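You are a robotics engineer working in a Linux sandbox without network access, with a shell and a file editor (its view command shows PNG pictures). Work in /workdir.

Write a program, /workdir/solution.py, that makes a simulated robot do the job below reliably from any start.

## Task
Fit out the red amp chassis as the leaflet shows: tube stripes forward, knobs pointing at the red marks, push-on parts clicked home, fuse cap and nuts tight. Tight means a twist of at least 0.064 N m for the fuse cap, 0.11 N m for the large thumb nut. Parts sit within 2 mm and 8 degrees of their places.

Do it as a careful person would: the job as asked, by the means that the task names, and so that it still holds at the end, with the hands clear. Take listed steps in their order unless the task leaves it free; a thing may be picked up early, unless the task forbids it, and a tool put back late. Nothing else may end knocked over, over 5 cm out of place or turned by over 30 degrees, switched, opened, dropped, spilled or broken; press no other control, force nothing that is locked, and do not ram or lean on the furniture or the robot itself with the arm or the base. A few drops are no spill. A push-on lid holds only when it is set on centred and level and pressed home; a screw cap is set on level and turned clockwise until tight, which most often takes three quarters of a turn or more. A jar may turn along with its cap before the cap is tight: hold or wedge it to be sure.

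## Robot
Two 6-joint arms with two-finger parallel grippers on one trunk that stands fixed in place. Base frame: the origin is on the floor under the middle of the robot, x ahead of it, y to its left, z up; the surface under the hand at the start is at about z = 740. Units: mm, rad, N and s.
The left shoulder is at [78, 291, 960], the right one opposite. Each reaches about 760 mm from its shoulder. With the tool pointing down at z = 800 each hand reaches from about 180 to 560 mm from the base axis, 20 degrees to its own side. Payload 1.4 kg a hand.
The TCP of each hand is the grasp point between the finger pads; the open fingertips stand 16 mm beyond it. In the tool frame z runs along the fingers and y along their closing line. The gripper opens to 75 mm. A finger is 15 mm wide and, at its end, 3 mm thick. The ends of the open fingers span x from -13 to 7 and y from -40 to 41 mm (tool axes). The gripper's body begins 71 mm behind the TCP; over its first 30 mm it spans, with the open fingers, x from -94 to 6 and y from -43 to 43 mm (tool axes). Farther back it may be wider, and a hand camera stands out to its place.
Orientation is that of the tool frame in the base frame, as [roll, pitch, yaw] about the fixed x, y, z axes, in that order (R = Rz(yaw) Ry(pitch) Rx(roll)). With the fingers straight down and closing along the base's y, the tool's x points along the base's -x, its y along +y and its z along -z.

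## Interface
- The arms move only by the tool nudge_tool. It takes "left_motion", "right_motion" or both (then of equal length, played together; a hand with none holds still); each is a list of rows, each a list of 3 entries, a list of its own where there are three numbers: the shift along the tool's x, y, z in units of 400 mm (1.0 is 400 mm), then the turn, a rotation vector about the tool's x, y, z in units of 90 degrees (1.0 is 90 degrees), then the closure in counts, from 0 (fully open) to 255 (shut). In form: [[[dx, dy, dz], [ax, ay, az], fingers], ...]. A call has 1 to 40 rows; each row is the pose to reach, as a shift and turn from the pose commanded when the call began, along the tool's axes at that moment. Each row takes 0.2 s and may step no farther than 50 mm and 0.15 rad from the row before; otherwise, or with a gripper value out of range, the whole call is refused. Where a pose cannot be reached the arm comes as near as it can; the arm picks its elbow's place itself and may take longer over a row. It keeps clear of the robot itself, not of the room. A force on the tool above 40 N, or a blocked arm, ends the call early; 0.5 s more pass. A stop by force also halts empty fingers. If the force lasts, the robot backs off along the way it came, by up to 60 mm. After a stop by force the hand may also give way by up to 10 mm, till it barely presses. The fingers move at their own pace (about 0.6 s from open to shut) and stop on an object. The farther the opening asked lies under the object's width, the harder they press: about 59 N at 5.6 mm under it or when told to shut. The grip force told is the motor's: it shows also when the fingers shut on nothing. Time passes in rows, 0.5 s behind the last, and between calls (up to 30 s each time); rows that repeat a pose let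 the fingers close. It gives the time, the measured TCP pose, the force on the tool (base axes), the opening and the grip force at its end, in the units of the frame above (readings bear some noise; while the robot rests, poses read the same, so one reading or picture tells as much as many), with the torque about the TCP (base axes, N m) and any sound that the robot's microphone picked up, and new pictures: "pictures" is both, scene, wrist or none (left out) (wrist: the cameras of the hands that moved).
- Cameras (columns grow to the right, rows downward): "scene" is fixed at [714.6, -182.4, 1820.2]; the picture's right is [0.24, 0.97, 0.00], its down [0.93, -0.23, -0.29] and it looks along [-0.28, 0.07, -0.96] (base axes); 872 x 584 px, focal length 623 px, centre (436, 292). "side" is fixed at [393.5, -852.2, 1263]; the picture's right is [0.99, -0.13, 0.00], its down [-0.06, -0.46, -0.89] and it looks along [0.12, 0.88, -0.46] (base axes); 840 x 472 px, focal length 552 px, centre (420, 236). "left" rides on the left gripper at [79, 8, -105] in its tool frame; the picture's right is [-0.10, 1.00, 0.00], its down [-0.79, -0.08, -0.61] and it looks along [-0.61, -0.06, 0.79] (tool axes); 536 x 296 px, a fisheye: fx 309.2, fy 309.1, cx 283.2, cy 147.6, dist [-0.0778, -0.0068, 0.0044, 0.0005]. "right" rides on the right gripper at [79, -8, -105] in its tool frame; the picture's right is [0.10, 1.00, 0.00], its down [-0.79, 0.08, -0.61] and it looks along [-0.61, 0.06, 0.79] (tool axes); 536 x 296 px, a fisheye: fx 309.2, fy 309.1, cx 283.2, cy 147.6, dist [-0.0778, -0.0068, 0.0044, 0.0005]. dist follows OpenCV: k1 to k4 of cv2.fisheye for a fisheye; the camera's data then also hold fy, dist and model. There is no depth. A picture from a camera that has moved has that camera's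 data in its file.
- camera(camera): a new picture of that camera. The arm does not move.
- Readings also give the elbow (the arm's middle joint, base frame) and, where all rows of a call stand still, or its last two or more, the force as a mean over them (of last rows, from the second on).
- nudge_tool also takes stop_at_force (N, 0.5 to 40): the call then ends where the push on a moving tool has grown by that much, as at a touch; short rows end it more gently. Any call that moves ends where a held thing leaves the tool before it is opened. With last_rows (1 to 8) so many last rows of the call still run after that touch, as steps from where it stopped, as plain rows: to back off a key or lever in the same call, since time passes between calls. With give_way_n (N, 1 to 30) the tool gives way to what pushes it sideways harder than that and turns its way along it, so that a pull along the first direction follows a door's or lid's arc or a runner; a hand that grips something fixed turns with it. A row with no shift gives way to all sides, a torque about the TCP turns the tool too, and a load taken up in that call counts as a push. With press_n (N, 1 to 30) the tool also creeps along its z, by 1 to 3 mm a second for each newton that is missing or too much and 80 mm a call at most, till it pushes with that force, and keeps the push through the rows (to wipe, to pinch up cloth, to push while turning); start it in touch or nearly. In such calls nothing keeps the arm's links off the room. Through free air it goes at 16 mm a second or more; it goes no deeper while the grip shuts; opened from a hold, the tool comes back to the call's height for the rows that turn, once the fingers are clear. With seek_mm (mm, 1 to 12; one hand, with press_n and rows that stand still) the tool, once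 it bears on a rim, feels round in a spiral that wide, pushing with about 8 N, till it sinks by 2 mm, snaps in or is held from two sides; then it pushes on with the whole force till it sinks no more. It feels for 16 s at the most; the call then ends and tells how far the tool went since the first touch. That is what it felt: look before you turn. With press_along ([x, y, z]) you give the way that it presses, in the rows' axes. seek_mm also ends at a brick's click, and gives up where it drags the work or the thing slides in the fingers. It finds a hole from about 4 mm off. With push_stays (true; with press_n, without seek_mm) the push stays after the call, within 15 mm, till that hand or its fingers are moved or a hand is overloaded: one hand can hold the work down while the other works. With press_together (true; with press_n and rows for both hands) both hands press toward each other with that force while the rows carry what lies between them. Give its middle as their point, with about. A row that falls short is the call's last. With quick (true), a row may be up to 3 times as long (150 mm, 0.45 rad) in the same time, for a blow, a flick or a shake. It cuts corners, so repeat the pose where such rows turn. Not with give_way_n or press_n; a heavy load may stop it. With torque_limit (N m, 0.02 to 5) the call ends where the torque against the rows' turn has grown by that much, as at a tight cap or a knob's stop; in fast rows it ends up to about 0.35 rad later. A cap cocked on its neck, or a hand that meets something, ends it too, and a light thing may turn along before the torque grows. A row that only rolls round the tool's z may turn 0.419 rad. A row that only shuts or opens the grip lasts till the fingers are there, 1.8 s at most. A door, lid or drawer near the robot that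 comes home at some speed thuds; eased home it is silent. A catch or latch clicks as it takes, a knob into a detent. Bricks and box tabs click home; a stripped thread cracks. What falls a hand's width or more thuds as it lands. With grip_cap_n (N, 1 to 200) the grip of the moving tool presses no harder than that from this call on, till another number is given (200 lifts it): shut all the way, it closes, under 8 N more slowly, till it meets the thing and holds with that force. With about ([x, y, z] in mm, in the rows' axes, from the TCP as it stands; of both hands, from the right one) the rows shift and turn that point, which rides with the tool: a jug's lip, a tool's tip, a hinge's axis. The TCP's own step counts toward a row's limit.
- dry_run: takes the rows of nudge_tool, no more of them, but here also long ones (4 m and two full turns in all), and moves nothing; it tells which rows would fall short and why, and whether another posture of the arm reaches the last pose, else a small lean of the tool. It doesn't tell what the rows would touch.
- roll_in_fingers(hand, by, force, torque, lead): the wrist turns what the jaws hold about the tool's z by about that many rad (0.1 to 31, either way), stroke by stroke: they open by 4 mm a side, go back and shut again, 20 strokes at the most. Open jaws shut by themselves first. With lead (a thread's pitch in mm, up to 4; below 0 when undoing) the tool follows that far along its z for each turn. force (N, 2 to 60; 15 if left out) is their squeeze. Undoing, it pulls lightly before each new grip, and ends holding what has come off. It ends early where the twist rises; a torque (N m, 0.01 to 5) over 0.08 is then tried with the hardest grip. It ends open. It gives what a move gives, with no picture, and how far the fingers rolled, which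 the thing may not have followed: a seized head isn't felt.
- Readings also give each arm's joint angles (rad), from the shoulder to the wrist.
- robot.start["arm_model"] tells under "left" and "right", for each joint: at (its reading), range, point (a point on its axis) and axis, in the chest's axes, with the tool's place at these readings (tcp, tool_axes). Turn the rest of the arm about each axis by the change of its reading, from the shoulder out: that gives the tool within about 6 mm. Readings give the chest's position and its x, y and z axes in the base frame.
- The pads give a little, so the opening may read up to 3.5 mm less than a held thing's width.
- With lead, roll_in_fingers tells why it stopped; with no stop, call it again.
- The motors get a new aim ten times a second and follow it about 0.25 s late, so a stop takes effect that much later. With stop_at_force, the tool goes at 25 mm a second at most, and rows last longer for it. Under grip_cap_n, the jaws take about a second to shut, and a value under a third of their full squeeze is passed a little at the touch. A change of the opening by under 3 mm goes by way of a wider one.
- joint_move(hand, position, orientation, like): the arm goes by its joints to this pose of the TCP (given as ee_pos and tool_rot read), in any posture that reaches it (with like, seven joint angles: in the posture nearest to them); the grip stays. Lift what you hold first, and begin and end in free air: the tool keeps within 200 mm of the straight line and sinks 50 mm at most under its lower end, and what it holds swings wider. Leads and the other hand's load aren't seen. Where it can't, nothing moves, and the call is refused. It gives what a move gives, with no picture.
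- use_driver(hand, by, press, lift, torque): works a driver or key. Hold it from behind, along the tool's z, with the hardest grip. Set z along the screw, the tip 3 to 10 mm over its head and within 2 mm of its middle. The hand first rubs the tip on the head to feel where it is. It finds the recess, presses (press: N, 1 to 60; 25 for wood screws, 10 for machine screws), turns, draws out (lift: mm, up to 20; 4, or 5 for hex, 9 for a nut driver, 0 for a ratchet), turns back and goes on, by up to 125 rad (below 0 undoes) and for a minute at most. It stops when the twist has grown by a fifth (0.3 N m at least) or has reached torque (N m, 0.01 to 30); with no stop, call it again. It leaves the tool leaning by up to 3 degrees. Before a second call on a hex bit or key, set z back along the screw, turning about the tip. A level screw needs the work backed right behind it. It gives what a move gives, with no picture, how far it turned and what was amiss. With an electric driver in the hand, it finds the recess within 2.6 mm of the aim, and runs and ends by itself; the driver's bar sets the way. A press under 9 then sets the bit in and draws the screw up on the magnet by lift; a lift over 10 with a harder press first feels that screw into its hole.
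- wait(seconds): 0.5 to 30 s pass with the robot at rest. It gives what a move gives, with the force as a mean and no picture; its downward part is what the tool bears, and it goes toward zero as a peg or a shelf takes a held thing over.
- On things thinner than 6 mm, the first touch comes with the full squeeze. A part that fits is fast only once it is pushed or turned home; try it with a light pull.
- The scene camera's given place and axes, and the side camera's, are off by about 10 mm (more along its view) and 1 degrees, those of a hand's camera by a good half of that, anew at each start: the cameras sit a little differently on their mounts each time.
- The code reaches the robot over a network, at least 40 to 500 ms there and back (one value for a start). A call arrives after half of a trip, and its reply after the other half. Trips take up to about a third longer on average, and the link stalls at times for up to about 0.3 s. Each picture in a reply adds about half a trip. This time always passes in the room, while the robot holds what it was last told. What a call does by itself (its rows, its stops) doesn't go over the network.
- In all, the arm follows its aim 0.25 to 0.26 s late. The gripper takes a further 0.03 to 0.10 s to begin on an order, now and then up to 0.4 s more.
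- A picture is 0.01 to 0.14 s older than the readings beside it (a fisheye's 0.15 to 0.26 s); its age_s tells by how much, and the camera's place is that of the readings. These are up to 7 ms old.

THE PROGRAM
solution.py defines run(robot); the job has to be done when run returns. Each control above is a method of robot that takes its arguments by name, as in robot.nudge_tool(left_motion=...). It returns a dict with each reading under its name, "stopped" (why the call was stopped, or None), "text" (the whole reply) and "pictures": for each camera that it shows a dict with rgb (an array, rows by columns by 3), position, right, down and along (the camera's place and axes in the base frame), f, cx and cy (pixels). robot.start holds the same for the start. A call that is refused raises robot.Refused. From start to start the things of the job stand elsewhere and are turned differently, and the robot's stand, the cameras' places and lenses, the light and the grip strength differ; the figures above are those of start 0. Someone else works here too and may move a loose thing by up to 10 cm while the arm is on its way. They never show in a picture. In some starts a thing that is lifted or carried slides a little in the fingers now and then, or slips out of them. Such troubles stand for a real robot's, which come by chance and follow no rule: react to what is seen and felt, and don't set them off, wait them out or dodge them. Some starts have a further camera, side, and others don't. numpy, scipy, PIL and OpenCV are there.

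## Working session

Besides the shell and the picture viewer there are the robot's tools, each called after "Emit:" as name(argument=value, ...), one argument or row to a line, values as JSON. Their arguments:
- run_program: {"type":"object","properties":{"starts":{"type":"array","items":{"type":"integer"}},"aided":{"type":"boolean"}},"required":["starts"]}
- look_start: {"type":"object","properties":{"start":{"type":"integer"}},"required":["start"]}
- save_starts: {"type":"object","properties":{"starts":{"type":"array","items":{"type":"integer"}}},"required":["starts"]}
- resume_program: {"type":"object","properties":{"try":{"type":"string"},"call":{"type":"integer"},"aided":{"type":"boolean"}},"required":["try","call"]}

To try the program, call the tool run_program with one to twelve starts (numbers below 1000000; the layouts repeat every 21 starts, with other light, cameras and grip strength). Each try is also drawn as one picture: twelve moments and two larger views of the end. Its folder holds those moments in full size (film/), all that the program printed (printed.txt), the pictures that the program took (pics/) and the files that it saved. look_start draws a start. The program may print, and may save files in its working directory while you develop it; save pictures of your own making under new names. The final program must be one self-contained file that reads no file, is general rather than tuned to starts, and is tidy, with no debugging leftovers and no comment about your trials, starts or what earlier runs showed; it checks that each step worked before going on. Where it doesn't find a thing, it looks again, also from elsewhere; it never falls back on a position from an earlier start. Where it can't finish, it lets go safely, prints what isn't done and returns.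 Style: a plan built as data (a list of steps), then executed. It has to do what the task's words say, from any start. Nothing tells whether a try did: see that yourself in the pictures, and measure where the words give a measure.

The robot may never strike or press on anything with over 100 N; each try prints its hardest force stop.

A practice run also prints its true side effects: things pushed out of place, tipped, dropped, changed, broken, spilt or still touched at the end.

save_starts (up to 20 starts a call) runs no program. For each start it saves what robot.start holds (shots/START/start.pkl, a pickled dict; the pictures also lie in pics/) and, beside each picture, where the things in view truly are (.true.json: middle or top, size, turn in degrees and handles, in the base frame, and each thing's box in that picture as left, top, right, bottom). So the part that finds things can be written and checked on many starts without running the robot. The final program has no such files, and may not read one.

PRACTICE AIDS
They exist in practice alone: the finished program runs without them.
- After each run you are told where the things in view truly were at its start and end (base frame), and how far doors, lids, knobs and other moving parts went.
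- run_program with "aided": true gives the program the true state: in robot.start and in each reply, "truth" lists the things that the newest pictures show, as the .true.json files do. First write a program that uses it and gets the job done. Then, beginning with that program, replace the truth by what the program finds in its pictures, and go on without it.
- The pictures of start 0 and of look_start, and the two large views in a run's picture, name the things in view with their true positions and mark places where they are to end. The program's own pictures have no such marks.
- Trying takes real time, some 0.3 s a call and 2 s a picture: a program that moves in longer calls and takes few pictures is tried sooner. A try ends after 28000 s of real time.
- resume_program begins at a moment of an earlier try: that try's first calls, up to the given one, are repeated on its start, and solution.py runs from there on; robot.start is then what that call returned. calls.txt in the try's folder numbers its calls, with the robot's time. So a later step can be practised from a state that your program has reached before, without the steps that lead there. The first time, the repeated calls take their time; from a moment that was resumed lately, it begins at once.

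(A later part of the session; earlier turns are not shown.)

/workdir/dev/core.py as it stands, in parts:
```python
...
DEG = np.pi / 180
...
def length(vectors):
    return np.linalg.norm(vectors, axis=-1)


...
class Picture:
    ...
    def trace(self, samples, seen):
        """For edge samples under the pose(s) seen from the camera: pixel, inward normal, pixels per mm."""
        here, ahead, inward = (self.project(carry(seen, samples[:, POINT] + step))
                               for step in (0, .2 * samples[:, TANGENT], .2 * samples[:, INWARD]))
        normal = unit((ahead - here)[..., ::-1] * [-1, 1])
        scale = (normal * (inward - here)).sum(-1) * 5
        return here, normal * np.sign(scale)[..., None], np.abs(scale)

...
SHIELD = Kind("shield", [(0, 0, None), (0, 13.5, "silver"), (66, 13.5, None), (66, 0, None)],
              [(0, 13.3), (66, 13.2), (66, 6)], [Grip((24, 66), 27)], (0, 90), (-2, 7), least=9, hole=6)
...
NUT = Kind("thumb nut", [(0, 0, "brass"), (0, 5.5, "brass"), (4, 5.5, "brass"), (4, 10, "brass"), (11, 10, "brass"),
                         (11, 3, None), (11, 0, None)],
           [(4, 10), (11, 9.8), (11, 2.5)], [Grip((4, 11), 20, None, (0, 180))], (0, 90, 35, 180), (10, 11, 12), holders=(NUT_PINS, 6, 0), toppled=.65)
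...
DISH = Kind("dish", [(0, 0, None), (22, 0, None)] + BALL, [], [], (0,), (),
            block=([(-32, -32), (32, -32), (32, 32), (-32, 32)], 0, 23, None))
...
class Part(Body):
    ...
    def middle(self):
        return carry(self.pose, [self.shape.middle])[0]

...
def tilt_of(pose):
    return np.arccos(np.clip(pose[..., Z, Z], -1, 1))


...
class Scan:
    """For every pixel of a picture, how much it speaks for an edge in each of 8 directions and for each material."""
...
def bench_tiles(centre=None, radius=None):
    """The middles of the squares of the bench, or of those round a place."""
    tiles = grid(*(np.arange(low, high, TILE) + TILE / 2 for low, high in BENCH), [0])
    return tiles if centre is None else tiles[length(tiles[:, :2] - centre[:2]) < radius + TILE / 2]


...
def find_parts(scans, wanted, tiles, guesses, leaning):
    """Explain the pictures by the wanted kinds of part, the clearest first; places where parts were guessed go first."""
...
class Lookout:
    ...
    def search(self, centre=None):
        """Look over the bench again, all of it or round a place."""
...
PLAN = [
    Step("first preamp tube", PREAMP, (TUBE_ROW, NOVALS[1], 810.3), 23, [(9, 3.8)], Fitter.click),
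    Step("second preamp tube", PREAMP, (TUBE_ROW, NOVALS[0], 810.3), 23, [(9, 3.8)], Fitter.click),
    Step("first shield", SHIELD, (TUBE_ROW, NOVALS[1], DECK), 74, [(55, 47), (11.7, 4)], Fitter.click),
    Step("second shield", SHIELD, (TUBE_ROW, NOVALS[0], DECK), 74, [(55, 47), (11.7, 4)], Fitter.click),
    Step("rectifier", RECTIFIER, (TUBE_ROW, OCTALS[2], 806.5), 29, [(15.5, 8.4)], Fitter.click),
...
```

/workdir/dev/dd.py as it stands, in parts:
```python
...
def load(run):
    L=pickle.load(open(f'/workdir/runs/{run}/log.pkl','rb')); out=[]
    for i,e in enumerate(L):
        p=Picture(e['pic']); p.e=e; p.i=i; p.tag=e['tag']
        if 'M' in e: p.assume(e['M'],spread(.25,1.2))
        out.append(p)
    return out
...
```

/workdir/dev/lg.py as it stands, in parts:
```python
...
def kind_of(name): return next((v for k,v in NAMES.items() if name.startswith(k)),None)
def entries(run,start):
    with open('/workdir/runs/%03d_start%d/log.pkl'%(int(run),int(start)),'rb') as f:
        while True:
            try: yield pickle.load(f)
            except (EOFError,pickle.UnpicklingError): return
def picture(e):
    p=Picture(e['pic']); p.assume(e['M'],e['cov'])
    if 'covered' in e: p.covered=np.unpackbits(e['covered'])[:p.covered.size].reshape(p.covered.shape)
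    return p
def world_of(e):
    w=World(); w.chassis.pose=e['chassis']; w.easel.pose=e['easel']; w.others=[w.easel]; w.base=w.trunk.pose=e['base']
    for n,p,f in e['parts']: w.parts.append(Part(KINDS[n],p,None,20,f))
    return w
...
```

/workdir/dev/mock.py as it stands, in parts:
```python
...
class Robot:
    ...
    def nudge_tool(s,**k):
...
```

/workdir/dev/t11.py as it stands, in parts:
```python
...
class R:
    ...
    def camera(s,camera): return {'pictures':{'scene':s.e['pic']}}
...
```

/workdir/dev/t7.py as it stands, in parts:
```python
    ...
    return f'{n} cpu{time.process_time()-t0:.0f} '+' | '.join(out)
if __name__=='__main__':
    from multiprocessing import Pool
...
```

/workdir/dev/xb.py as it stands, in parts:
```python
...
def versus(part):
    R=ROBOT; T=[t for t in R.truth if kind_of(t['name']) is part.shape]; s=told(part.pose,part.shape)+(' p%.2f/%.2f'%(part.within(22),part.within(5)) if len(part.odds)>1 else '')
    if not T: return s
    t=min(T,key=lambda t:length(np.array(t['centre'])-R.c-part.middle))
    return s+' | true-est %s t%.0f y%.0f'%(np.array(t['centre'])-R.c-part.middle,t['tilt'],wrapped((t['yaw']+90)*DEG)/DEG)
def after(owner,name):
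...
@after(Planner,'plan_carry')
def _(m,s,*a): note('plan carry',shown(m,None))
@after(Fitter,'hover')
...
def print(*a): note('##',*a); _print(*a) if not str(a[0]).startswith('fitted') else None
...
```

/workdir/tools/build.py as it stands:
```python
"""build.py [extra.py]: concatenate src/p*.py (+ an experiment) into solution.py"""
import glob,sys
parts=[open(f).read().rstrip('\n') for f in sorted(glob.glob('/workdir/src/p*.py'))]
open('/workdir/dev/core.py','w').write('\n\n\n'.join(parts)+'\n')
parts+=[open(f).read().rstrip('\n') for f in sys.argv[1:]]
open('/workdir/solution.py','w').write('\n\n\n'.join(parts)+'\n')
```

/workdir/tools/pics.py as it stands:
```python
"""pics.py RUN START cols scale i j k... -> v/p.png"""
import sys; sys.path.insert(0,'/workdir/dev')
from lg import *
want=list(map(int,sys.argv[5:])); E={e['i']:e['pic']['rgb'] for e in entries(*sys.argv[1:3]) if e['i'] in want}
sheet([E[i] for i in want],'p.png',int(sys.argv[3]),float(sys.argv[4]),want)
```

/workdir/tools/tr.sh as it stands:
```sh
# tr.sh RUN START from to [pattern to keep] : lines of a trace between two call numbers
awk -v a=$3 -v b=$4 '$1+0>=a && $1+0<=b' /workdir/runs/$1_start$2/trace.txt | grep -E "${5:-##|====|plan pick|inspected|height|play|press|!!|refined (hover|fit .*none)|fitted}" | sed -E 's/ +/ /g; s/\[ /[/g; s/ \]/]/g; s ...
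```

```bash
cd /workdir && mkdir -p dev/bench && cp -r src dev/src_020 && python3 tools/build.py >/dev/null; cat > dev/mkbench.py <<'E'
"""mkbench.py RUN... : cut surveys and inspections out of logs into dev/bench"""
from lg import *
import os,re
def slim(e): return {k:v for k,v in e.items() if k not in('read',)}
for run in sys.argv[1:]:
  for d in sorted(glob.glob('/workdir/runs/%03d_start*'%int(run))):
    start=int(d.split('start')[1])
    if not os.path.exists(d+'/log.pkl') or not os.path.exists(d+'/trace.txt'): continue
    groups=[]; cur=[]
    for line in open(d+'/trace.txt'):
        m=re.search(r'pic (\d+) \w+ (\S+)',line)
        if m: cur=cur+[int(m[1])] if m[2].startswith('inspect') else [int(m[1])] if 'set_down' in m[2] else []
        m=re.search(r'inspected ([a-z ]+)\[([^\]]*)\] t(\d+) y(-?\d+) -> (.*)',line)
        if m:
            if len(cur)>1: groups.append((m[1],np.array(m[2].split(),float),cur[:3],m[5]))
            cur=[]
    need={i for g in groups[:45] for i in g[2]}; E={}; S=[]
    for e in entries(run,start):
        if e['tag'].startswith('begin') and 'M' in e: S.append(slim(e))
        elif e['i'] in need: E[e['i']]=slim(e)
    if S and any('parts' in e for e in S): pickle.dump(S,open('/workdir/dev/bench/s_%02d_%d.pkl'%(start%21,start),'wb'))
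    G=[(k,c,[E[i] for i in ii],res) for k,c,ii,res in groups[:45] if all(i in E and 'parts' in E[i] for i in ii)]
    if G: pickle.dump(G,open('/workdir/dev/bench/i_%02d_%d.pkl'%(start%21,start),'wb'))
E
cd dev && python3 mkbench.py 15 16 17 20; ls bench | wc -l; du -sh bench
cat > b1.py <<'E'
"""b1.py [names...] : survey benchmark"""
from lg import *
import time,os,multiprocessing as mp
def truths(E):
    c=E[-1]['c']; T=[]
    for e in E:
        for t in e['truth']:
            k=kind_of(t['name'])
            if k and not any(k is o and length(np.array(t['centre'])-c-m)<8 for o,m,_ in T): T.append((k,np.array(t['centre'])-c,t['tilt']))
    return T
def one(f):
    cv2.setNumThreads(1)
    E=pickle.load(open(f,'rb')); last=[e for e in E if 'parts' in e][-1]; w=world_of(last); w.parts=[]
    kinds=[s.kind for s in PLAN]+[DISH]; P=[picture(e) for e in E]; t0=time.process_time()
    found=find_parts([Scan(p,w,w.parts) for p in P],kinds,bench_tiles(),[],False); T=truths(E); s=''; used=set(); bad=0
    for p in found:
        if p.shape is DISH: continue
        c=[(length(m-p.middle),j) for j,(k,m,_) in enumerate(T) if k is p.shape]; d,j=min(c,default=(99,None))
        if d<15:
            used.add(j)
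            if d>6 or p.score<2*p.shape.least or abs(tilt_of(p.pose)/DEG-T[j][2])>12 and not(p.shape is SHIELD): s+=f" | {p.shape.name} s{p.score:.0f} d{d:.0f} t{tilt_of(p.pose)/DEG:.0f}/{T[j][2]}"
        elif p.shape is not NUT or p.score<25: s+=f" | FALSE {p.shape.name} {p.middle[:2].round()} s{p.score:.0f}"; bad+=1
    for j,(k,m,t) in enumerate(T):
        if j not in used: s+=f" | MISS {k.name} {m[:2].round()} t{t}"; bad+=1
    return os.path.basename(f)[2:-4]+' %.0fs'%(time.process_time()-t0)+s.replace('. ',' ').replace('.]',']'),bad
if __name__=='__main__':
    F=sorted(glob.glob('/workdir/dev/bench/s_*.pkl')); F=[f for f in F if len(sys.argv)<2 or f[:-4].split('_')[-1] in sys.argv[1:]]; n=0
    with mp.Pool(2) as pool:
        for s,bad in pool.imap(one,F): print(s,flush=True); n+=bad
    print('bad',n)
E
time python3 b1.py
```

```text
72
1.3G	bench
00_105 34s
00_126 34s | thumb nut s20 d6 t90/0
00_147 35s
00_252 40s
01_106 46s | FALSE shield [  83 -461] s11 | MISS preamp tube [ 69 262] t90 | MISS shield [-101  394] t90
01_127 44s | MISS preamp tube [ 69 262] t90 | MISS shield [-101  394] t90
01_148 45s | shield s14 d5 t83/90 | MISS preamp tube [ 69 262] t90
01_253 48s | preamp tube s6 d1 t88/90
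02_107 34s | knob s5 d2 t90/29
02_254 36s | FALSE knob [-184   39] s9 | MISS knob [-223  245] t29
03_108 32s
03_255 31s
04_130 31s | FALSE jewel [-100 -301] s9 | MISS jewel [ 138 -202] t180
04_151 34s | FALSE jewel [-101 -298] s6 | MISS jewel [ 138 -202] t180
04_256 34s | FALSE jewel [-100 -302] s4 | MISS jewel [ 138 -202] t180
05_131 33s
05_152 33s
05_257 32s
06_111 34s
06_258 32s
07_112 42s | FALSE knob [  5 233] s7 | MISS shield [144 197] t90 | MISS knob [-232  205] t0
07_259 34s | FALSE shield [ 61 469] s11 | MISS shield [144 197] t90
08_134 34s
08_155 33s
08_260 34s
09_135 32s | FALSE rectifier [ -27 -353] s13 | FALSE jewel [-101 -299] s5 | MISS rectifier [ -49 -340] t87 | MISS jewel [ 156 -293] t90
09_156 31s | FALSE jewel [-101 -301] s8 | MISS jewel [ 156 -293] t90
10_136 34s | preamp tube s7 d1 t90/90 | MISS jewel [  14 -372] t137
10_157 33s | FALSE jewel [-101 -299] s11 | MISS jewel [  14 -372] t137
11_137 34s | shield s27 d8 t0/0 | knob s26 d10 t0/0 | power tube s17 d6 t96/92 | shield s11 d9 t0/0 | knob s10 d4 t0/0 | FALSE preamp tube [ -18 -200] s8 | FALSE knob [-163 -109] s11 | MISS preamp tube [-20 277] t90 | MISS knob [-223  310] t0
Still running in the background as job /tmp/bash_jobs.1000/8ee5a4193863 (pid 11009).
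```

```bash
cd /workdir && cat dev/x17.py | head -60; grep -h -i "reach" runs/02[1-3]_start*/printed.txt | cut -c1-420 | sort | uniq -c | sort -rn | head -12
```

```text
# nearly straight elbow
def run(robot):
    import os
    n=int(re.search(r'start(\d+)',os.getcwd()).group(1))//21
    np.set_printoptions(suppress=True, precision=1, linewidth=200)
    w=World(); a=Arm(robot,'right',w); b=Arm(robot,'left',w); a.synchronise(); b.synchronise(); out=open('out.txt','w')
    b.follow(np.linspace(b.aim,PARK,30))
    def to(q):
        try: a.follow(np.linspace(a.aim,np.array(q)*DEG,30))
        except Trouble as t: print('T',end='',file=out)
        short='out of reach' in a.reading['text']; e=(a.joints()-a.aim)[1:4]/DEG
        if short: a.synchronise()
        return '%5.1f%5.1f%5.1f T%5.2f%s|'%(*e,a.reading['right_wrist_torque'][1],'*' if short else ' ')
    for j2,j5,j6 in (((60,15,-68),(60,0,0)) if n==12 else ((30,15,-68),(60,15,40))):
      print(j2,j5,j6,file=out)
      for j3 in (45,35,29,24,20):
        row=[to([0,j2,j3,j4,j5,j6]) for j4 in (40,60,72,80,86)]
        print('%4d'%j3,''.join(row),file=out,flush=True)
      to([0,40,45,40,0,0]); a.synchronise()
```

```bash
cd /workdir && cat runs/023_start*/out.txt; grep -rh -o "out of reach[^\"]\{0,300\}" runs/021_start*/*.txt runs/022_start*/*.txt | head -5; ls runs/021_start* runs/022_start*
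```

```text
60 15 -68
  45   0.1 -0.3  0.3 T-0.01 |  0.2  0.7 -0.4 T-0.07 |  0.1  0.2 -0.3 T-0.01 |  0.2  0.3 -0.3 T 0.02 | -0.1 -0.1 -2.4 T-0.19 |
  35   0.9 -1.3  0.4 T 0.11 |  0.2  0.3 -0.5 T 0.04 | -0.5  1.8 -0.7 T-0.08 |  0.1  0.6 -0.4 T 0.02 |  0.2  0.1 -3.4 T-0.25 |
  29   0.3 -0.1 -0.1 T-0.02 |  0.7 -1.7  0.6 T 0.03 | -0.0  0.3 -0.2 T-0.06 |  0.0  0.4 -0.4 T-0.06 | -0.4  1.4 -5.2 T-0.48 |
  24  -1.0  1.9 -1.1 T-0.04 | -0.1  0.9 -1.0 T-0.05 |  0.5 -0.8  0.4 T-0.05 |  0.4 -0.6 -1.4 T-0.22 | -0.7  2.2 -5.4 T-0.34 |
  20   5.2 -5.9  5.4 T 0.15 | -1.5  0.3 -1.8 T 0.00 |  0.5 -1.0 -0.1 T-0.06 | -0.2  1.8 -2.5 T-0.12 | -1.1  2.1 -7.3 T-0.60 |
60 0 0
  45  -0.7  1.3 -1.2 T 0.07 |  0.4  0.3 -0.6 T 0.00 |  0.4 -0.4  0.3 T-0.05 |  0.5 -0.2 -0.4 T-0.04 |  0.4  0.4 -2.5 T-0.24 |
  35  -0.6  1.6 -1.0 T-0.08 |  0.1  0.9 -0.5 T-0.04 | -0.1  1.3 -0.6 T 0.07 |  0.0 -0.1 -0.0 T-0.01 |  0.1  0.2 -3.6 T-0.35 |
  29   0.7 -0.4  0.3 T 0.06 |  0.9 -1.2  0.4 T 0.07 | -0.6  1.9 -1.3 T 0.09 |  0.1 -0.3 -0.0 T-0.02 |  0.8 -1.1 -4.7 T-0.41 |
T  24   8.9 -7.0  7.4 T 0.01 |  0.0  0.0  0.0 T-0.02 |  0.3 -1.2  0.1 T-0.05 |  1.2 -3.4  1.6 T 0.09 | -0.0 -0.8 -1.1 T-0.05 |
T  20   2.3 -3.8  2.6 T 0.10 |  1.2 -3.2  0.9 T-0.04 |  0.0  0.0  0.0 T-0.03 |  0.8 -0.7 -2.2 T-0.36 |  0.3  0.9 -7.7 T-0.57 |
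30 15 -68
  45  -0.4  0.6 -0.2 T 0.00 |  0.1 -0.2  0.0 T 0.04 |  0.4 -0.6  0.3 T-0.02 |  0.2  0.1 -0.2 T-0.02 |  0.1  0.5 -0.4 T-0.03 |
  35   0.2  0.3  0.1 T 0.05 | -0.2  1.1 -0.9 T-0.04 |  0.0  0.5 -0.4 T-0.09 | -0.1  1.3 -1.2 T-0.08 | -0.1  1.1 -0.7 T 0.05 |
  29  -0.7  2.0 -0.9 T 0.02 | -1.2  3.2 -2.1 T 0.06 | -0.3  1.3 -1.0 T 0.03 |  0.1  0.1  0.0 T-0.10 | -0.5  1.5 -0.8 T 0.04 |
  24   0.9 -1.7  0.6 T 0.05 | -1.3  3.1 -1.7 T-0.07 | -0.8  2.5 -1.2 T-0.02 | -0.6  1.8 -0.9 T 0.05 | -1.3  3.1 -1.8 T-0.07 |
  20  -0.8  1.9 -0.7 T 0.03 | -1.8  4.1 -2.1 T-0.01 | -1.0  2.3 -1.4 T-0.08 | -1.4  2.7 -1.4 T-0.10 | -0.4  1.0 -1.5 T-0.04 |
60 15 40
  45  -0.3 -0.3  0.1 T 0.07 |  0.3 -0.6  0.4 T-0.06 |  0.5 -0.2  0.0 T-0.06 |  0.5 -0.3 -0.1 T 0.05 |  0.5 -0.3 -2.3 T-0.17 |
  35   0.5 -0.4 -0.0 T 0.09 |  0.5 -0.4 -0.2 T-0.03 |  0.2  0.5 -0.7 T-0.04 |  0.4 -0.3 -0.1 T-0.07 |  0.5  0.1 -3.4 T-0.31 |
  29   0.1  0.8 -0.5 T-0.01 |  0.2 -0.1 -0.3 T-0.04 |  1.1 -2.1  1.1 T 0.06 |  1.2 -2.4 -1.0 T-0.24 | -0.4  1.0 -5.3 T-0.53 |
  24   0.1 -0.9 -0.2 T-0.07 |  0.4 -0.4  0.2 T 0.08 |  0.1  1.2 -0.2 T 0.07 |  0.5 -0.4 -1.6 T-0.24 |  1.0 -0.2 -6.3 T-0.47 |
  20  -0.2  1.3 -1.0 T 0.07 |  0.1  0.9 -0.1 T 0.08 | -0.1 -0.3  0.3 T-0.10 |  0.2  0.1 -2.1 T-0.17 | -0.8  1.8 -7.4 T-0.70 |
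out of reach, approached as far as the arm can: row 21 (row 21: joint 6 at its end (1 is at the shoulder); short by 3.0 mm and 0.07 rad)', 
out of reach, approached as far as the arm can: row 4 (row 4: the arm would meet the robot's body; short by 5.0 mm and 0.0 rad)
runs/021_start260:
calls.txt
film
film.png
out.txt
pics
printed.txt
solution.py

runs/022_start260:
calls.txt
film
film.png
out.txt
pics
printed.txt
solution.py

runs/022_start281:
calls.txt
film
film.png
out.txt
pics
printed.txt
solution.py

runs/022_start302:
calls.txt
film
film.png
out.txt
pics
printed.txt
solution.py

runs/022_start323:
calls.txt
film
film.png
out.txt
pics
printed.txt
solution.py
```

```bash
cd /workdir && for s in 252 253 254 255 256 257 258 259 260; do echo "--- $s"; awk '/==== step 4/,/==== step 7/' runs/020_start$s/trace.txt | grep -E "====|plan carry|##|inspected" | sed -E 's/ +/ /g; s/^ ?[0-9]+ //; s/inspected .* -> /  is /; s/(rectifier|power tube)//g; s/p[01]\.[0-9]+\/[01]\.[0-9]+ //; s/width [0-9]+ //; s/true-est //; s/plan carry //; s/ +/ /g' | cut -c1-90 | head -22; done | grep -v "==== step 7" | paste -sd'\n' | cut -c1-90 | head -150
```

```text
--- 252
538s ==== step 4 
566s is [ -14.4 -354.6 765.4] t78 y52 | [0.4 1.6 0.6] t78 y-126 score 36
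589s right cost 9.4 final False tool pitch 5 to [ -92.6 -465. 755.4] t87
631s is [-144.5 -464.5 757.7] t87 y177 | [-1.5 0.5 0.3] t87 y-2 score 62
640s ## : it is no longer where it was
662s is [-144.8 -464. 757.9] t87 y179 | [-1.2 -0. 0.1] t87 y-2 score 62
680s right cost 0.6 final True tool pitch 20 to [-145. -465. 740.] t0
713s is [-141.3 -463.9 792.9] t0 y-24 | [-1.7 0.9 -0.9] t0 y-26 score 48
740s right cost 0.2 final True tool pitch 10 to [ -10.3 -103. 806.5] t0
754s ## : the hand is held off its place
754s right cost 0.2 final True tool pitch 10 to [ -10.3 -103. 806.5] t0
763s ## : the hand is held off its place
763s right cost 6.0 final False tool pitch 10 to [-145. -465. 740.] t0
811s is None
853s is [-144.9 -523. 757.8] t87 y-59 | [-0.1 0. 0.2] t87 y-69 score 78
867s ## : the hand is held off its place
875s is [-145.8 -523.3 757.5] t87 y-58 | [0.8 0.3 0.5] t87 y-69 score 71
902s right cost 6.0 final False tool pitch 70 to [-145. -465. 740.] t0
940s is None
984s is [-248.4 -430.6 757.9] t87 y-144 | [-0.6 0.6 0.1] t87 y-145 score 70
1015s right cost 1.5 final True tool pitch 20 to [ -10.3 -103.1 806.5] t0
1038s ## : the hand is held off its place
--- 253
1036s ==== step 4 
1068s is [ -70.5 -342.1 767.3] t87 y-21 | [ 1.5 0.1 -0.3] t87 y158 score 47
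1090s right cost 6.0 final False tool pitch 60 to [-115. -465. 740.] t0
1129s is [-111.8 -466.6 792.4] t0 y57 | [-0.2 1.6 -0.4] t0 y60 score 83
1147s right cost 0.1 final True tool pitch 10 to [ -10. -102.9 806.5] t0
1182s ==== step 5 first 
1212s is [ 96.9 -319.2 791.5] t0 y152 | [0.1 1.2 0.5] t0 y145 score 39
1230s right cost 0.0 final True tool pitch 0 to [-115. -465. 740.] t0
1261s is [-115.4 -462.3 782.7] t0 y-57 | [-0.6 -0.7 0.3] t0 y-58 score 43
1287s right cost 0.0 final True tool pitch 0 to [-10.1 7.8 806.5] t0
1330s ==== step 6 second 
1355s is [ 100.7 -235.7 790.6] t0 y-105 | [ 0.3 -1.3 1.4] t0 y-105 score 39
1377s right cost 0.1 final True tool pitch 10 to [-10. -46.3 806.5] t0
--- 254
533s ==== step 4 
562s is [ -78.8 -349. 765.7] t78 y90 | [-0.2 1. 0.3] t78 y-90 score 44
579s right cost 6.0 final False tool pitch 70 to [-160. -450. 740.] t0
624s is [-155.6 -452.8 791.9] t0 y153 | [-0.4 2.8 0.1] t0 y-173 score 79
646s right cost 0.0 final True tool pitch 0 to [-160. -450. 740.] t0
678s is [-160. -451.3 792.5] t0 y1 | [-0. 0.3 -0.5] t0 y-3 score 51
693s right cost 0.1 final True tool pitch 10 to [ -10.1 -103.1 806.5] t0
733s ==== step 5 first 
760s is [ 95.5 -300.7 791.3] t0 y168 | [-1.5 0.7 0.7] t0 y160 score 47
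785s right cost 0.3 final True tool pitch 20 to [-160. -450. 740.] t0
824s is [-157.7 -452.9 782.2] t0 y-45 | [0.7 1.9 0.8] t0 y-45 score 32
853s right cost 0.7 final True tool pitch 0 to [-10.2 8.2 806.5] t0
900s ==== step 6 second 
926s is [ -21.7 -266.4 764.6] t92 y-180 | [-0.3 0.4 -0.6] t92 y-1 score 31
941s right cost 8.4 final False tool pitch 3 to [-123.2 -428.8 757.2] t92
978s is [-158.8 -452.3 755.2] t92 y-151 | [-0.2 2.3 -0.2] t92 y29 score 53
993s right cost 0.4 final True tool pitch 20 to [-160. -450. 740.] t0
1021s is [-157.1 -450.8 782.5] t0 y-52 | [-0.9 1.8 0.5] t0 y-54 score 33
1046s right cost 0.1 final True tool pitch 10 to [-10.3 -45.9 806.5] t0
1094s ## second : it does not sit as the leaflet shows
1121s ## second : it did not come up in the fingers
1143s right cost 0.2 final True tool pitch 10 to [-10.1 -45.8 806.5] t0
--- 255
582s ==== step 4 
611s is [ 0.9 -383.6 761. ] t99 y-119 | [ 0.1 -0.4 -0. ] t100 y90 score 34
632s right cost 3.9 final True tool pitch 50 to [ -85. -465. 740.] t0
666s is [ -82.1 -462.4 793.5] t0 y-27 | [ 0.1 1.4 -1.5] t0 y-29 score 35
685s right cost 0.0 final True tool pitch 0 to [-13.8 -70.4 806.5] t0
719s ==== step 5 first 
747s is [ 125.2 -212.7 782.7] t0 y-160 | [-0.2 -1.3 0.3] t0 y-140 score 36
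776s right cost 0.0 final True tool pitch 0 to [ -85. -465. 740.] t0
811s is [ -84.7 -464. 783.3] t0 y-11 | [-0.3 2. -0.3] t0 y-10 score 36
833s right cost 0.9 final True tool pitch 0 to [-12. 40.4 806.5] t0
864s ==== step 6 second 
1013s is [ 42.7 -388.6 760.5] t96 y-110 | [ 0.3 -0.4 -1.5] t101 y44 score 42
1041s right cost 14.0 final False tool pitch 10 to [-106.2 -501.8 756.7] t92
1085s is [ -81.7 -464.4 755.2] t92 y50 | [-0.3 2.4 -0.2] t93 y-138 score 34
1106s right cost 6.0 final False tool pitch 60 to [ -85. -465. 740.] t0
1139s is [ -83.6 -466.6 782.3] t0 y-107 | [-1.4 2.6 0.7] t0 y-108 score 56
1160s right cost 0.1 final True tool pitch 10 to [-13.2 -13.5 806.5] t0
--- 256
720s ==== step 4 
750s is [ -14.8 -355.7 766.5] t82 y35 | [ 0.8 0.7 -0.5] t82 y-145 score 55
770s right cost 15.7 final False tool pitch 36 to [ -70. -382.6 755.4] t87
814s is [ -68.3 -433.9 757.6] t87 y-88 | [-0.7 -0.1 0.4] t87 y89 score 75
837s right cost 6.0 final False tool pitch 50 to [ -70. -435. 740.] t0
869s is [ -70.3 -435.9 792.9] t0 y71 | [ 0.3 2.9 -0.9] t0 y72 score 82
891s right cost 0.3 final True tool pitch 20 to [ -9.9 -102.6 806.5] t0
943s ==== step 5 first 
961s is [ 51.5 -234.9 793.1] t0 y1 | [-1.5 -0.1 0.9] t0 y0 score 41
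981s right cost 0.6 final True tool pitch 20 to [ -9.8 7.9 806.5] t0
1038s ## first : it does not sit as the leaflet shows
1070s left cost 0.0 final True tool pitch 0 to [ -9.8 8. 806.5] t0
1107s ==== step 6 second 
1144s is [ 50.8 -310.8 793.6] t0 y171 | [-0.8 0.8 0.4] t0 y0 score 35
1166s right cost 0.0 final True tool pitch 0 to [ -70. -435. 740.] t0
1210s is [ -71. -434.5 783.4] t0 y171 | [-1. 0.5 -0.4] t0 y170 score 34
1232s right cost 0.0 final True tool pitch 0 to [ -70. -435. 740.] t0
1262s is [ -69.7 -433.7 783.7] t0 y-18 | [-0.3 -0.3 -0.7] t0 y-19 score 39
1287s right cost 0.1 final True tool pitch 10 to [-10. -46.1 806.5] t0
--- 257
1883s ==== step 4 
1898s is [ -59.8 -390.1 758.8] t87 y-163 | [-0.2 0.1 -0.8] t87 y-153 score 66
1920s right cost 6.0 final False tool pitch 40 to [ -70. -435. 740.] t0
1951s is [ -70.5 -437.3 793.2] t0 y2 | [-0.5 0.3 -1.2] t0 y3 score 45
1970s right cost 0.0 final True tool pitch 0 to [ -10.8 -102.8 806.5] t0
2007s ==== step 5 first 
2030s is [ 169.2 -225.8 755.8] t92 y12 | [ 0.8 -0.2 -0.8] t93 y-180 score 52
2046s right cost 14.7 final False tool pitch 18 to [ -48.8 -398.2 757.2] t92
2084s is [ -73.8 -433.6 755.6] t92 y-121 | [-0.2 1.6 -0.6] t92 y50 score 48
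2098s right cost 6.0 final False tool pitch 60 to [ -70. -435. 740.] t0
2148s is [ -66.3 -438.3 782.6] t0 y168 | [1.3 2.3 0.4] t0 y-73 score 42
2172s right cost 0.0 final True tool pitch 0 to [ -70. -435. 740.] t0
2212s is [ -71. -434.8 782.9] t0 y104 | [-1. 0.8 0.1] t0 y102 score 33
2226s right cost 0.0 final True tool pitch 0 to [ -70. -435. 740.] t0
2256s is [ -68.7 -434.6 783.3] t0 y-19 | [-0.3 2.6 -0.3] t0 y-19 score 33
2273s right cost 0.3 final True tool pitch 0 to [-10.3 8.1 806.5] t0
2308s ==== step 6 second 
2330s is [ -22.5 -269.4 764.6] t92 y152 | [-0.5 0.4 -0.6] t92 y-40 score 33
2346s right cost 14.0 final False tool pitch 24 to [ -48.8 -398.2 757.2] t92
2378s is [ -68.8 -433.2 755.4] t92 y-118 | [-1.2 1.2 -0.4] t92 y58 score 52
2396s right cost 6.0 final False tool pitch 60 to [ -70. -435. 740.] t0
2433s is [ -66.1 -438. 782.6] t0 y-99 | [0.1 3. 0.4] t0 y-99 score 40
--- 258
720s ==== step 4 
751s is [ -44.3 -349.7 767. ] t87 y168 | [-0.7 0.7 0. ] t87 y-12 score 52
774s right cost 6.0 final False tool pitch 50 to [-100. -435. 740.] t0
812s is [ -99.4 -434. 793.3] t0 y73 | [-0.6 2. -1.3] t0 y75 score 46
841s right cost 0.2 final True tool pitch 10 to [ -9.7 -103. 806.5] t0
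886s ==== step 5 first 
905s is [ 101.9 -283. 792.6] t0 y87 | [ 0.1 0. -0.6] t0 y84 score 41
929s right cost 0.1 final True tool pitch 10 to [ -9.9 8. 806.5] t0
996s ## first : it does not sit as the leaflet shows
1025s right cost 0.0 final True tool pitch 0 to [-10.1 8.1 806.5] t0
1063s ==== step 6 second 
1078s is [ 84. -225.8 791.5] t0 y68 | [ 0. -1.2 0.5] t0 y65 score 36
1105s right cost 0.3 final True tool pitch 20 to [-10.1 -46. 806.5] t0
--- 259
1376s ==== step 4 
1398s is [ -54.8 -418.1 758.4] t87 y-43 | [ 0.8 -0.9 -0.4] t87 y139 score 79
1420s right cost 14.0 final False tool pitch 23 to [-227.4 -465. 756.1] t87
1453s is [-177.4 -466.7 758.8] t87 y-1 | [ 1.4 0.7 -0.8] t87 y-179 score 76
1472s right cost 6.0 final False tool pitch 60 to [-175. -465. 740.] t0
1511s is [-173.6 -464.9 792.6] t0 y141 | [-0.4 0.9 -0.6] t0 y141 score 64
1529s right cost 0.0 final True tool pitch 0 to [-175. -465. 740.] t0
1559s is [-173.8 -465.6 792.3] t0 y-14 | [-0.2 0.6 -0.3] t0 y-16 score 49
1582s right cost 0.7 final True tool pitch 20 to [ -10.7 -103. 806.5] t0
1628s ==== step 5 first 
1647s is [ 132.7 -336.5 783.1] t0 y87 | [-0.7 0.5 -0.1] t0 y88 score 47
1666s right cost 0.7 final True tool pitch 30 to [-175. -465. 740.] t0
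1692s is [-175.2 -464.8 782.8] t0 y-16 | [1.2 1.8 0.2] t0 y-13 score 47
1712s right cost 1.2 final True tool pitch 40 to [ -9.9 8.1 806.5] t0
```

```bash
cd /workdir && awk '/==== step 4/,/==== step 5/' runs/020_start260/trace.txt | grep -v "near \|look_closely\|explore" | sed -E 's/ +/ /g; s/rectifier//g; s/chassis.*//' | cut -c1-130 | sed -n 1,50p; python3 tools/pics.py 20 260 2 1 88 89 95 96; cat /tmp/bash_jobs.1000/8ee5a4193863/stdout | tail -14
```

```text
 255 573s ==== step 4 
 264 599s refined find [ -9.6 -392.5 759.7] t87 y71 p0.21/0.04 | true-est [-0.4 1.5 0.3] t83 y-109
 266 604s refined find [ -9.7 -392.5 759.6] t87 y71 p0.21/0.04 | true-est [-0.3 1.5 0.4] t83 y-109
 268 610s refined find [ -9.7 -392.5 759.6] t87 y71 p0.21/0.04 | true-est [-0.3 1.5 0.4] t83 y-109
 268 610s inspected [ 4.7 -362. 766.2] t77 y72 -> [ -9.7 -392.5 759.6] t87 y71 p0.21/0.04 | true-est [-0.3 1.5 0.4] t83 y-109 scor
 268 610s plan pick right cost 6.9 final False width 38 tool pitch 70 to [-175. -450. 740.] t0 grasp at [ 3.3 1.9 63.4] pick pitch
 273 625s ## : the hand is held off its place
 280 642s refined find [ 26. -404.4 758.6] t87 y70 p0.69/0.69 | true-est [-0. 0.4 -0.6] t87 y67
 282 647s refined find [ 25.9 -404.5 758.6] t87 y70 p1.00/1.00 | true-est [ 0.1 0.5 -0.6] t87 y67
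 282 647s inspected [ -9.7 -392.5 759.6] t87 y71 -> [ 25.9 -404.5 758.6] t87 y70 p1.00/1.00 | true-est [ 0.1 0.5 -0.6] t87 y67 sco
 282 647s plan pick right cost 6.9 final False width 40 FETCH grasp at [-5.3 -2.9 49.4] pick pitch 23
 285 661s settled pick 0.3deg [ 0.4 0. -0.2]
 286 661s pic 83 right fit/pick moved 0.1deg 0.6mm hand [-0.1 -0.5 -0.1] 
 286 661s refined fit [ 26.2 -404.9 757.7] t87 y69 p1.00/1.00 | true-est [-0.2 0.9 0.3] t87 y67
 287 664s slid pick [ 1.1 -0.7 -1. ]
 290 671s settled pick 0.1deg [ 0. -0.3 1.4]
 291 673s shut 45 N open 37.2
 292 674s plan carry right cost 14.3 final False width 39 tool pitch 22 to [-220.4 -476.2 756.1] t87
 295 685s settled hover 0.2deg [ 0.3 -0.9 0.5]
 296 685s pic 84 right fit/hover moved 0.3deg 1.2mm hand [-1.2 -0.4 -0.9] 
 296 685s held [-175.2 -449.7 778.3] t87 y30 p0.99/0.54 | true-est [ 0.2 -0.3 -1.3] t87 y32 open 37.2
 297 687s slid set_down [-0.3 -1.1 -0.5]
 300 694s settled set_down 0.2deg [-0.5 0.3 0. ]
 301 696s slid set_down [ 0.3 -0.5 -3.3]
 304 699s slid let_go [-2.5 -1.5 -2.2]
 305 699s pic 85 right fit/set_down moved 0.3deg 0.8mm hand [ 0.2 0.2 -0.1] 
 308 705s refined find [-175.7 -449.1 758.1] t87 y33 p1.00/1.00 | true-est [ 0.7 2.1 -0.1] t87 y31
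 308 705s inspected [-174.6 -448.5 758.8] t87 y30 -> [-175.7 -449.1 758.1] t87 y33 p1.00/1.00 | true-est [ 0.7 2.1 -0.1] t87 y31 s
 308 705s plan pick right cost 6.3 final False width 38 tool pitch 60 to [-175. -450. 740.] t0 grasp at [-3.4 -2. 64.1] pick pitch
 311 717s settled pick 0.1deg [ 0.5 -0.7 0.4]
 312 717s pic 87 right fit/pick moved 0.3deg 0.7mm hand [ 1.1 -0.7 -0.4] 
 312 717s refined fit [-176.1 -450.2 758.1] t87 y33 p1.00/1.00 | true-est [ 1.1 3.2 -0.1] t87 y31
 313 719s slid pick [1. 0.9 0.6]
 316 727s settled pick 0.2deg [0.2 0.7 0. ]
 317 728s shut 45 N open 37.0
 318 729s plan carry right cost 6.3 final False width 38 tool pitch 60 to [-175. -450. 740.] t0
 320 740s settled hover 0.5deg [ 1. -0.9 1.5]
 321 740s pic 88 right fit/hover moved 0.0deg 0.0mm hand [ 0. 0. -0.] 
 321 740s held [-176.3 -449.6 811. ] t1 y-120 p0.99/0.55 | true-est [-0.7 2.6 -1. ] t2 y-118 open 36.8
 322 742s slid set_down [ 1.6 -0.8 1.9]
 325 749s settled set_down 0.1deg [-0.8 -0.3 0.2]
 326 750s slid set_down [ 1.2 0.2 -4.1]
 329 754s slid let_go [-3.4 2.1 -1.3]
 330 754s pic 89 right fit/set_down moved 0.0deg 0.0mm hand [0. 0. 0.] 
 335 763s refined find [-188.5 -412.2 758.7] t87 y18 p0.17/0.03 | true-est [-3.5 9.2 -0.7] t87 y40
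 337 770s refined find [-188.8 -411.8 758.6] t87 y18 p0.21/0.04 | true-est [-3.2 8.8 -0.6] t87 y40
 339 775s refined find [-188.6 -411.7 758.5] t87 y18 p0.21/0.04 | true-est [-3.4 8.7 -0.5] t87 y40
 339 775s inspected [-176.6 -450.5 792.5] t0 y-120 -> [-188.6 -411.7 758.5] t87 y18 p0.21/0.04 | true-est [-3.4 8.7 -0.5] t87 y40 
 339 775s plan pick right cost 6.0 final False width 38 tool pitch 60 to [-175. -450. 740.] t0 grasp at [ 3.8 1. 64.1] pick pitch 
 342 784s settled pick 0.1deg [ 0.2 -0.2 -1.1]
06_111 34s
06_258 32s
07_112 42s | FALSE knob [  5 233] s7 | MISS shield [144 197] t90 | MISS knob [-232  205] t0
07_259 34s | FALSE shield [ 61 469] s11 | MISS shield [144 197] t90
08_134 34s
08_155 33s
08_260 34s
09_135 32s | FALSE rectifier [ -27 -353] s13 | FALSE jewel [-101 -299] s5 | MISS rectifier [ -49 -340] t87 | MISS jewel [ 156 -293] t90
09_156 31s | FALSE jewel [-101 -301] s8 | MISS jewel [ 156 -293] t90
10_136 34s | preamp tube s7 d1 t90/90 | MISS jewel [  14 -372] t137
10_157 33s | FALSE jewel [-101 -299] s11 | MISS jewel [  14 -372] t137
11_137 34s | shield s27 d8 t0/0 | knob s26 d10 t0/0 | power tube s17 d6 t96/92 | shield s11 d9 t0/0 | knob s10 d4 t0/0 | FALSE preamp tube [ -18 -200] s8 | FALSE knob [-163 -109] s11 | MISS preamp tube [-20 277] t90 | MISS knob [-223  310] t0
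12_138 35s | FALSE shield [  -6 -458] s19 | FALSE jewel [-101 -299] s8 | shield s6 d3 t85/90 | MISS shield [-155  392] t0 | MISS jewel [  -4 -465] t90
13_139 33s
```

View /workdir/v/p.png

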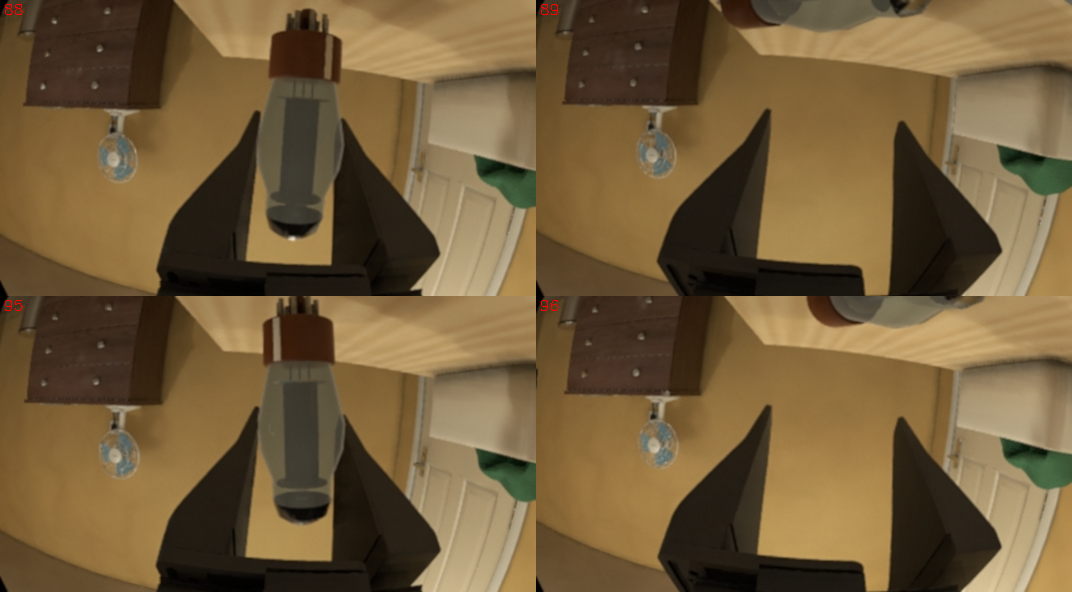

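```bash
cd /workdir && sed -n 1,3p runs/020_start260/calls.txt | cut -c1-200; sed -n 324,333p runs/020_start260/calls.txt | cut -c1-250; sed -n '/^32[3-9] /p' runs/020_start260/moves.txt | cut -c1-200; cat tools/build.py; cat /tmp/bash_jobs.1000/8ee5a4193863/stdout | tail -9
```

```text
1 1.0 s joint_move
2 4.6 s nudge_tool
3 5.5 s joint_move
324 746.5 s nudge_tool
325 749.0 s nudge_tool
326 750.5 s nudge_tool
327 751.4 s nudge_tool
328 752.6 s nudge_tool
329 754.1 s nudge_tool
330 754.3 s camera
331 758.1 s nudge_tool
332 759.2 s nudge_tool
333 759.4 s camera
323 744 r set_down/settle/shake rows9 pos[378.3, -450.1, 809.6] F[0.2, 0.1, -0.7] T[0.04, 0.02, 0.0] open36.8 grip50  
324 746 r set_down/settle/shake rows9 pos[381.0, -450.8, 810.4] F[0.9, 0.3, -0.5] T[-0.02, -0.01, -0.01] open36.8 grip50  
325 749 r set_down/settle/shake rows9 pos[381.4, -450.8, 811.3] F[1.4, 0.3, -1.2] T[0.01, -0.01, -0.05] open36.8 grip50  
326 750 r set_down/slide/follow rows4 pos[379.3, -451.2, 805.5] F[-1.7, 1.0, 3.9] T[0.14, 0.08, 0.03] open36.8 grip50  
327 751 r set_down/release/relax rows1 pos[379.4, -451.2, 806.3] F[1.2, 0.9, -1.6] T[0.04, 0.01, 0.03] open36.8 grip49  
328 753 r release/let_go/open_to rows1 pos[379.6, -450.9, 806.1] F[-0.8, 0.6, -0.9] T[0.02, 0.03, 0.0] open60.9 grip0  
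329 754 r let_go/slide/follow rows4 pos[383.5, -417.3, 825.8] F[-2.4, -2.3, 0.2] T[-0.04, -0.04, 0.03] open60.9 grip0  
"""build.py [extra.py]: concatenate src/p*.py (+ an experiment) into solution.py"""
import glob,sys
parts=[open(f).read().rstrip('\n') for f in sorted(glob.glob('/workdir/src/p*.py'))]
open('/workdir/dev/core.py','w').write('\n\n\n'.join(parts)+'\n')
parts+=[open(f).read().rstrip('\n') for f in sys.argv[1:]]
open('/workdir/solution.py','w').write('\n\n\n'.join(parts)+'\n')
09_135 32s | FALSE rectifier [ -27 -353] s13 | FALSE jewel [-101 -299] s5 | MISS rectifier [ -49 -340] t87 | MISS jewel [ 156 -293] t90
09_156 31s | FALSE jewel [-101 -301] s8 | MISS jewel [ 156 -293] t90
10_136 34s | preamp tube s7 d1 t90/90 | MISS jewel [  14 -372] t137
10_157 33s | FALSE jewel [-101 -299] s11 | MISS jewel [  14 -372] t137
11_137 34s | shield s27 d8 t0/0 | knob s26 d10 t0/0 | power tube s17 d6 t96/92 | shield s11 d9 t0/0 | knob s10 d4 t0/0 | FALSE preamp tube [ -18 -200] s8 | FALSE knob [-163 -109] s11 | MISS preamp tube [-20 277] t90 | MISS knob [-223  310] t0
12_138 35s | FALSE shield [  -6 -458] s19 | FALSE jewel [-101 -299] s8 | shield s6 d3 t85/90 | MISS shield [-155  392] t0 | MISS jewel [  -4 -465] t90
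13_139 33s
13_160 43s
14_140 43s | power tube s40 d11 t91/92
```

```bash
cd /workdir && cat > /tmp/x18.py <<'E'
import numpy as np
def run(robot):
    def see(tag):
        r=robot.camera(camera='right'); T=[t for t in r.get('truth') or [] if 'rect' in t['name']]
        r=robot.camera(camera='scene'); T+=[t for t in r.get('truth') or [] if 'rect' in t['name']]
        print(tag,[(t['centre'],t['tilt'],t['yaw']) for t in T[:1]])
    see('held')
    for c in (125,110,90,48):
        r=robot.nudge_tool(right_motion=[[[0,0,0],[0,0,0],c]],grip_cap_n=200,pictures='none'); see('open %.0f %s'%(r['right_opening'],r['right_ee_pos']))
    for k in range(4):
        r=robot.nudge_tool(right_motion=[[[0,0,-10/400],[0,0,0],48]],pictures='none'); see('back %s'%r['right_ee_pos'])
E
cp /tmp/x18.py solution.py
```

```text
(no output)
```

Emit:
resume_program(
  try="020_start260",
  call=327,
  aided=true,
)

```text
start 260: the program ran to its end; ended at 761 s after 26 calls; force stops 0; side effects: none; picture: runs/024_start260/film.png
truly, at the start (base frame, mm): amp chassis middle [560.0, -5.0, 841.0], turned -90.0 degrees; ceramic fuse middle [535.0, -240.0, 765.0], turned -90.0 degrees; tube guard middle [393.0, -5.0, 766.0], turned -90.0 degrees; small preamp tube middle [621.0, 235.0, 777.0], turned -111.0 degrees; tube shield middle [560.0, 227.0, 782.0], turned -90.0 degrees; small preamp tube middle [587.0, 341.0, 777.0], turned -43.0 degrees; tube shield middle [468.0, 331.0, 782.0], turned -70.0 degrees; black power tube middle [610.0, -240.0, 794.0], turned -90.0 degrees; black power tube middle [661.0, -344.0, 792.0], turned -161.0 degrees; brown rectifier tube middle [565.0, -366.0, 766.0], turned 160.0 degrees; pointer knob middle [366.0, 215.0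, 759.0], turned -47.0 degrees; pointer knob middle [509.0, 262.0, 759.0], turned 68.0 degrees; pointer knob middle [420.0, 373.0, 751.0], turned 156.0 degrees; green pilot jewel middle [686.0, -171.0, 749.0], turned 133.0 degrees; fuse cap middle [425.0, -276.0, 760.0], turned 61.0 degrees; large thumb nut middle [360.0, -169.0, 754.0], turned -159.0 degrees
truly, at the end (base frame, mm): amp chassis middle [560.0, -5.0, 841.0], turned -90.0 degrees; ceramic fuse middle [535.0, -240.0, 765.0], turned -90.0 degrees; tube guard middle [393.0, -5.0, 766.0], turned -90.0 degrees; small preamp tube middle [550.0, 133.0, 838.0], turned -92.0 degrees; tube shield middle [550.0, 133.0, 839.0], turned -79.0 degrees; small preamp tube middle [550.0, 85.0, 838.0], turned -91.0 degrees; tube shield middle [550.0, 85.0, 840.0], turned -71.0 degrees; black power tube middle [610.0, -240.0, 794.0], turned -90.0 degrees; black power tube middle [661.0, -344.0, 792.0], turned -161.0 degrees; brown rectifier tube middle [547.0, -390.0, 758.0], turned -71.0 degrees; pointer knob middle [366.0, 215.0, 759.0], turned -47.0 degrees; pointer knob middle [509.0, 262.0, 759.0], turned 68.0 degrees; pointer knob middle [420.0, 373.0, 751.0], turned 156.0 degrees; green pilot jewel middle [686.0, -171.0, 749.0], turned 133.0 degrees; fuse cap middle [425.0, -276.0, 760.0], turned 61.0 degrees; large thumb nut middle [360.0, -169.0, 754.0], turned -159.0 degrees
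held [([547.0, -390.0, 758.0], 86, -71.0)]
open 38 [379.9, -452.1, 805.0] [([547.0, -390.0, 758.0], 86, -71.0)]
open 43 [380.1, -451.8, 805.2] [([547.0, -390.0, 758.0], 86, -71.0)]
open 49 [380.1, -451.7, 805.5] [([547.0, -390.0, 758.0], 86, -71.0)]
open 61 [379.9, -451.7, 806.0] [([547.0, -390.0, 758.0], 86, -71.0)]
back [378.6, -443.4, 809.3] [([547.0, -390.0, 758.0], 86, -71.0)]
back [378.5, -435.2, 814.7] [([547.0, -390.0, 758.0], 86, -71.0)]
back [377.7, -425.9, 819.0] [([547.0, -390.0, 758.0], 86, -71.0)]
back [376.8, -416.2, 822.3] [([547.0, -390.0, 758.0], 86, -71.0)]
```

```bash
cd /workdir
tail -8 /tmp/bash_jobs.1000/8ee5a4193863/stdout; cat /tmp/bash_jobs.1000/8ee5a4193863/stderr; cd dev; for a in "16 135 jewel 156 -293" "17 157 jewel 14 -372" "16 138 jewel -4 -465" "20 253 preamp 69 262" "16 127 shield -101 394" "16 138 shield 112 394"; do set -- $a; n="$3"; [ $3 = preamp ] && n="preamp tube"; python3 t9.py $1 $2 "$n" $4 $5; done; cd ../v; python3 - <<'E'
import cv2,numpy as np
I=[cv2.imread(f) for f in('t9_135_jew.png','t9_157_jew.png','t9_138_jew.png','t9_253_pre.png','t9_127_shi.png','t9_138_shi.png')]
I=[cv2.resize(i,None,fx=.62,fy=.62,interpolation=cv2.INTER_AREA) for i in I]; h=max(i.shape[0] for i in I); I=[np.pad(i,((0,h-i.shape[0]),(0,0),(0,0))) for i in I]
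cv2.imwrite('m.png',np.vstack([np.hstack(I[k:k+2]) for k in (0,2,4)]))
E
```

```text
13_139 33s
13_160 43s
14_140 43s | power tube s40 d11 t91/92
14_161 51s | power tube s33 d11 t94/92
15_141 47s | fuse s4 d0 t0/0
18_123 41s
19_124 44s
bad 36

real	12m19.142s
user	23m1.419s
sys	0m20.165s
tile ranks [np.int64(218), np.int64(264), np.int64(385), np.int64(400)]
[ 156. -293.  748.] 90 best [ -9.  -9. -13.  -8. -30.] [ 128.1 -307.2  749.1] 137.0
tile ranks [np.int64(377), np.int64(422), np.int64(448), np.int64(520), np.int64(522)]
[  14. -372.  749.] 137 best [  9.  -5.  -5.  -2. -26.] [  13.6 -372.2  749.1] 137.0
tile ranks [np.int64(0), np.int64(45), np.int64(46), np.int64(179), np.int64(359), np.int64(405)]
[  -4. -465.  748.] 90 best [ 9.  9.  2.  0. -4.] [  -3.  -465.8  748.5] 90.0
tile ranks [np.int64(42), np.int64(58), np.int64(61), np.int64(70)]
[ 69. 262. 760.] 90 best [  7.  -1. -22. -19. -31.] [ 68.5 261.3 759.9] 87.94605639463488
tile ranks [np.int64(14), np.int64(19), np.int64(58), np.int64(61), np.int64(62)]
[-101.  394.  754.] 90 best [  2.  36. -18. -22. -44.] [-101.3  394.1  754. ] 88.65899598972221
tile ranks [np.int64(29), np.int64(32), np.int64(38), np.int64(63), np.int64(75)]
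[113. 394. 754.] 90 best [  4.  -2. -23. -31. -25.] [108.5 393.2 753.4] 90.29911140313276
```

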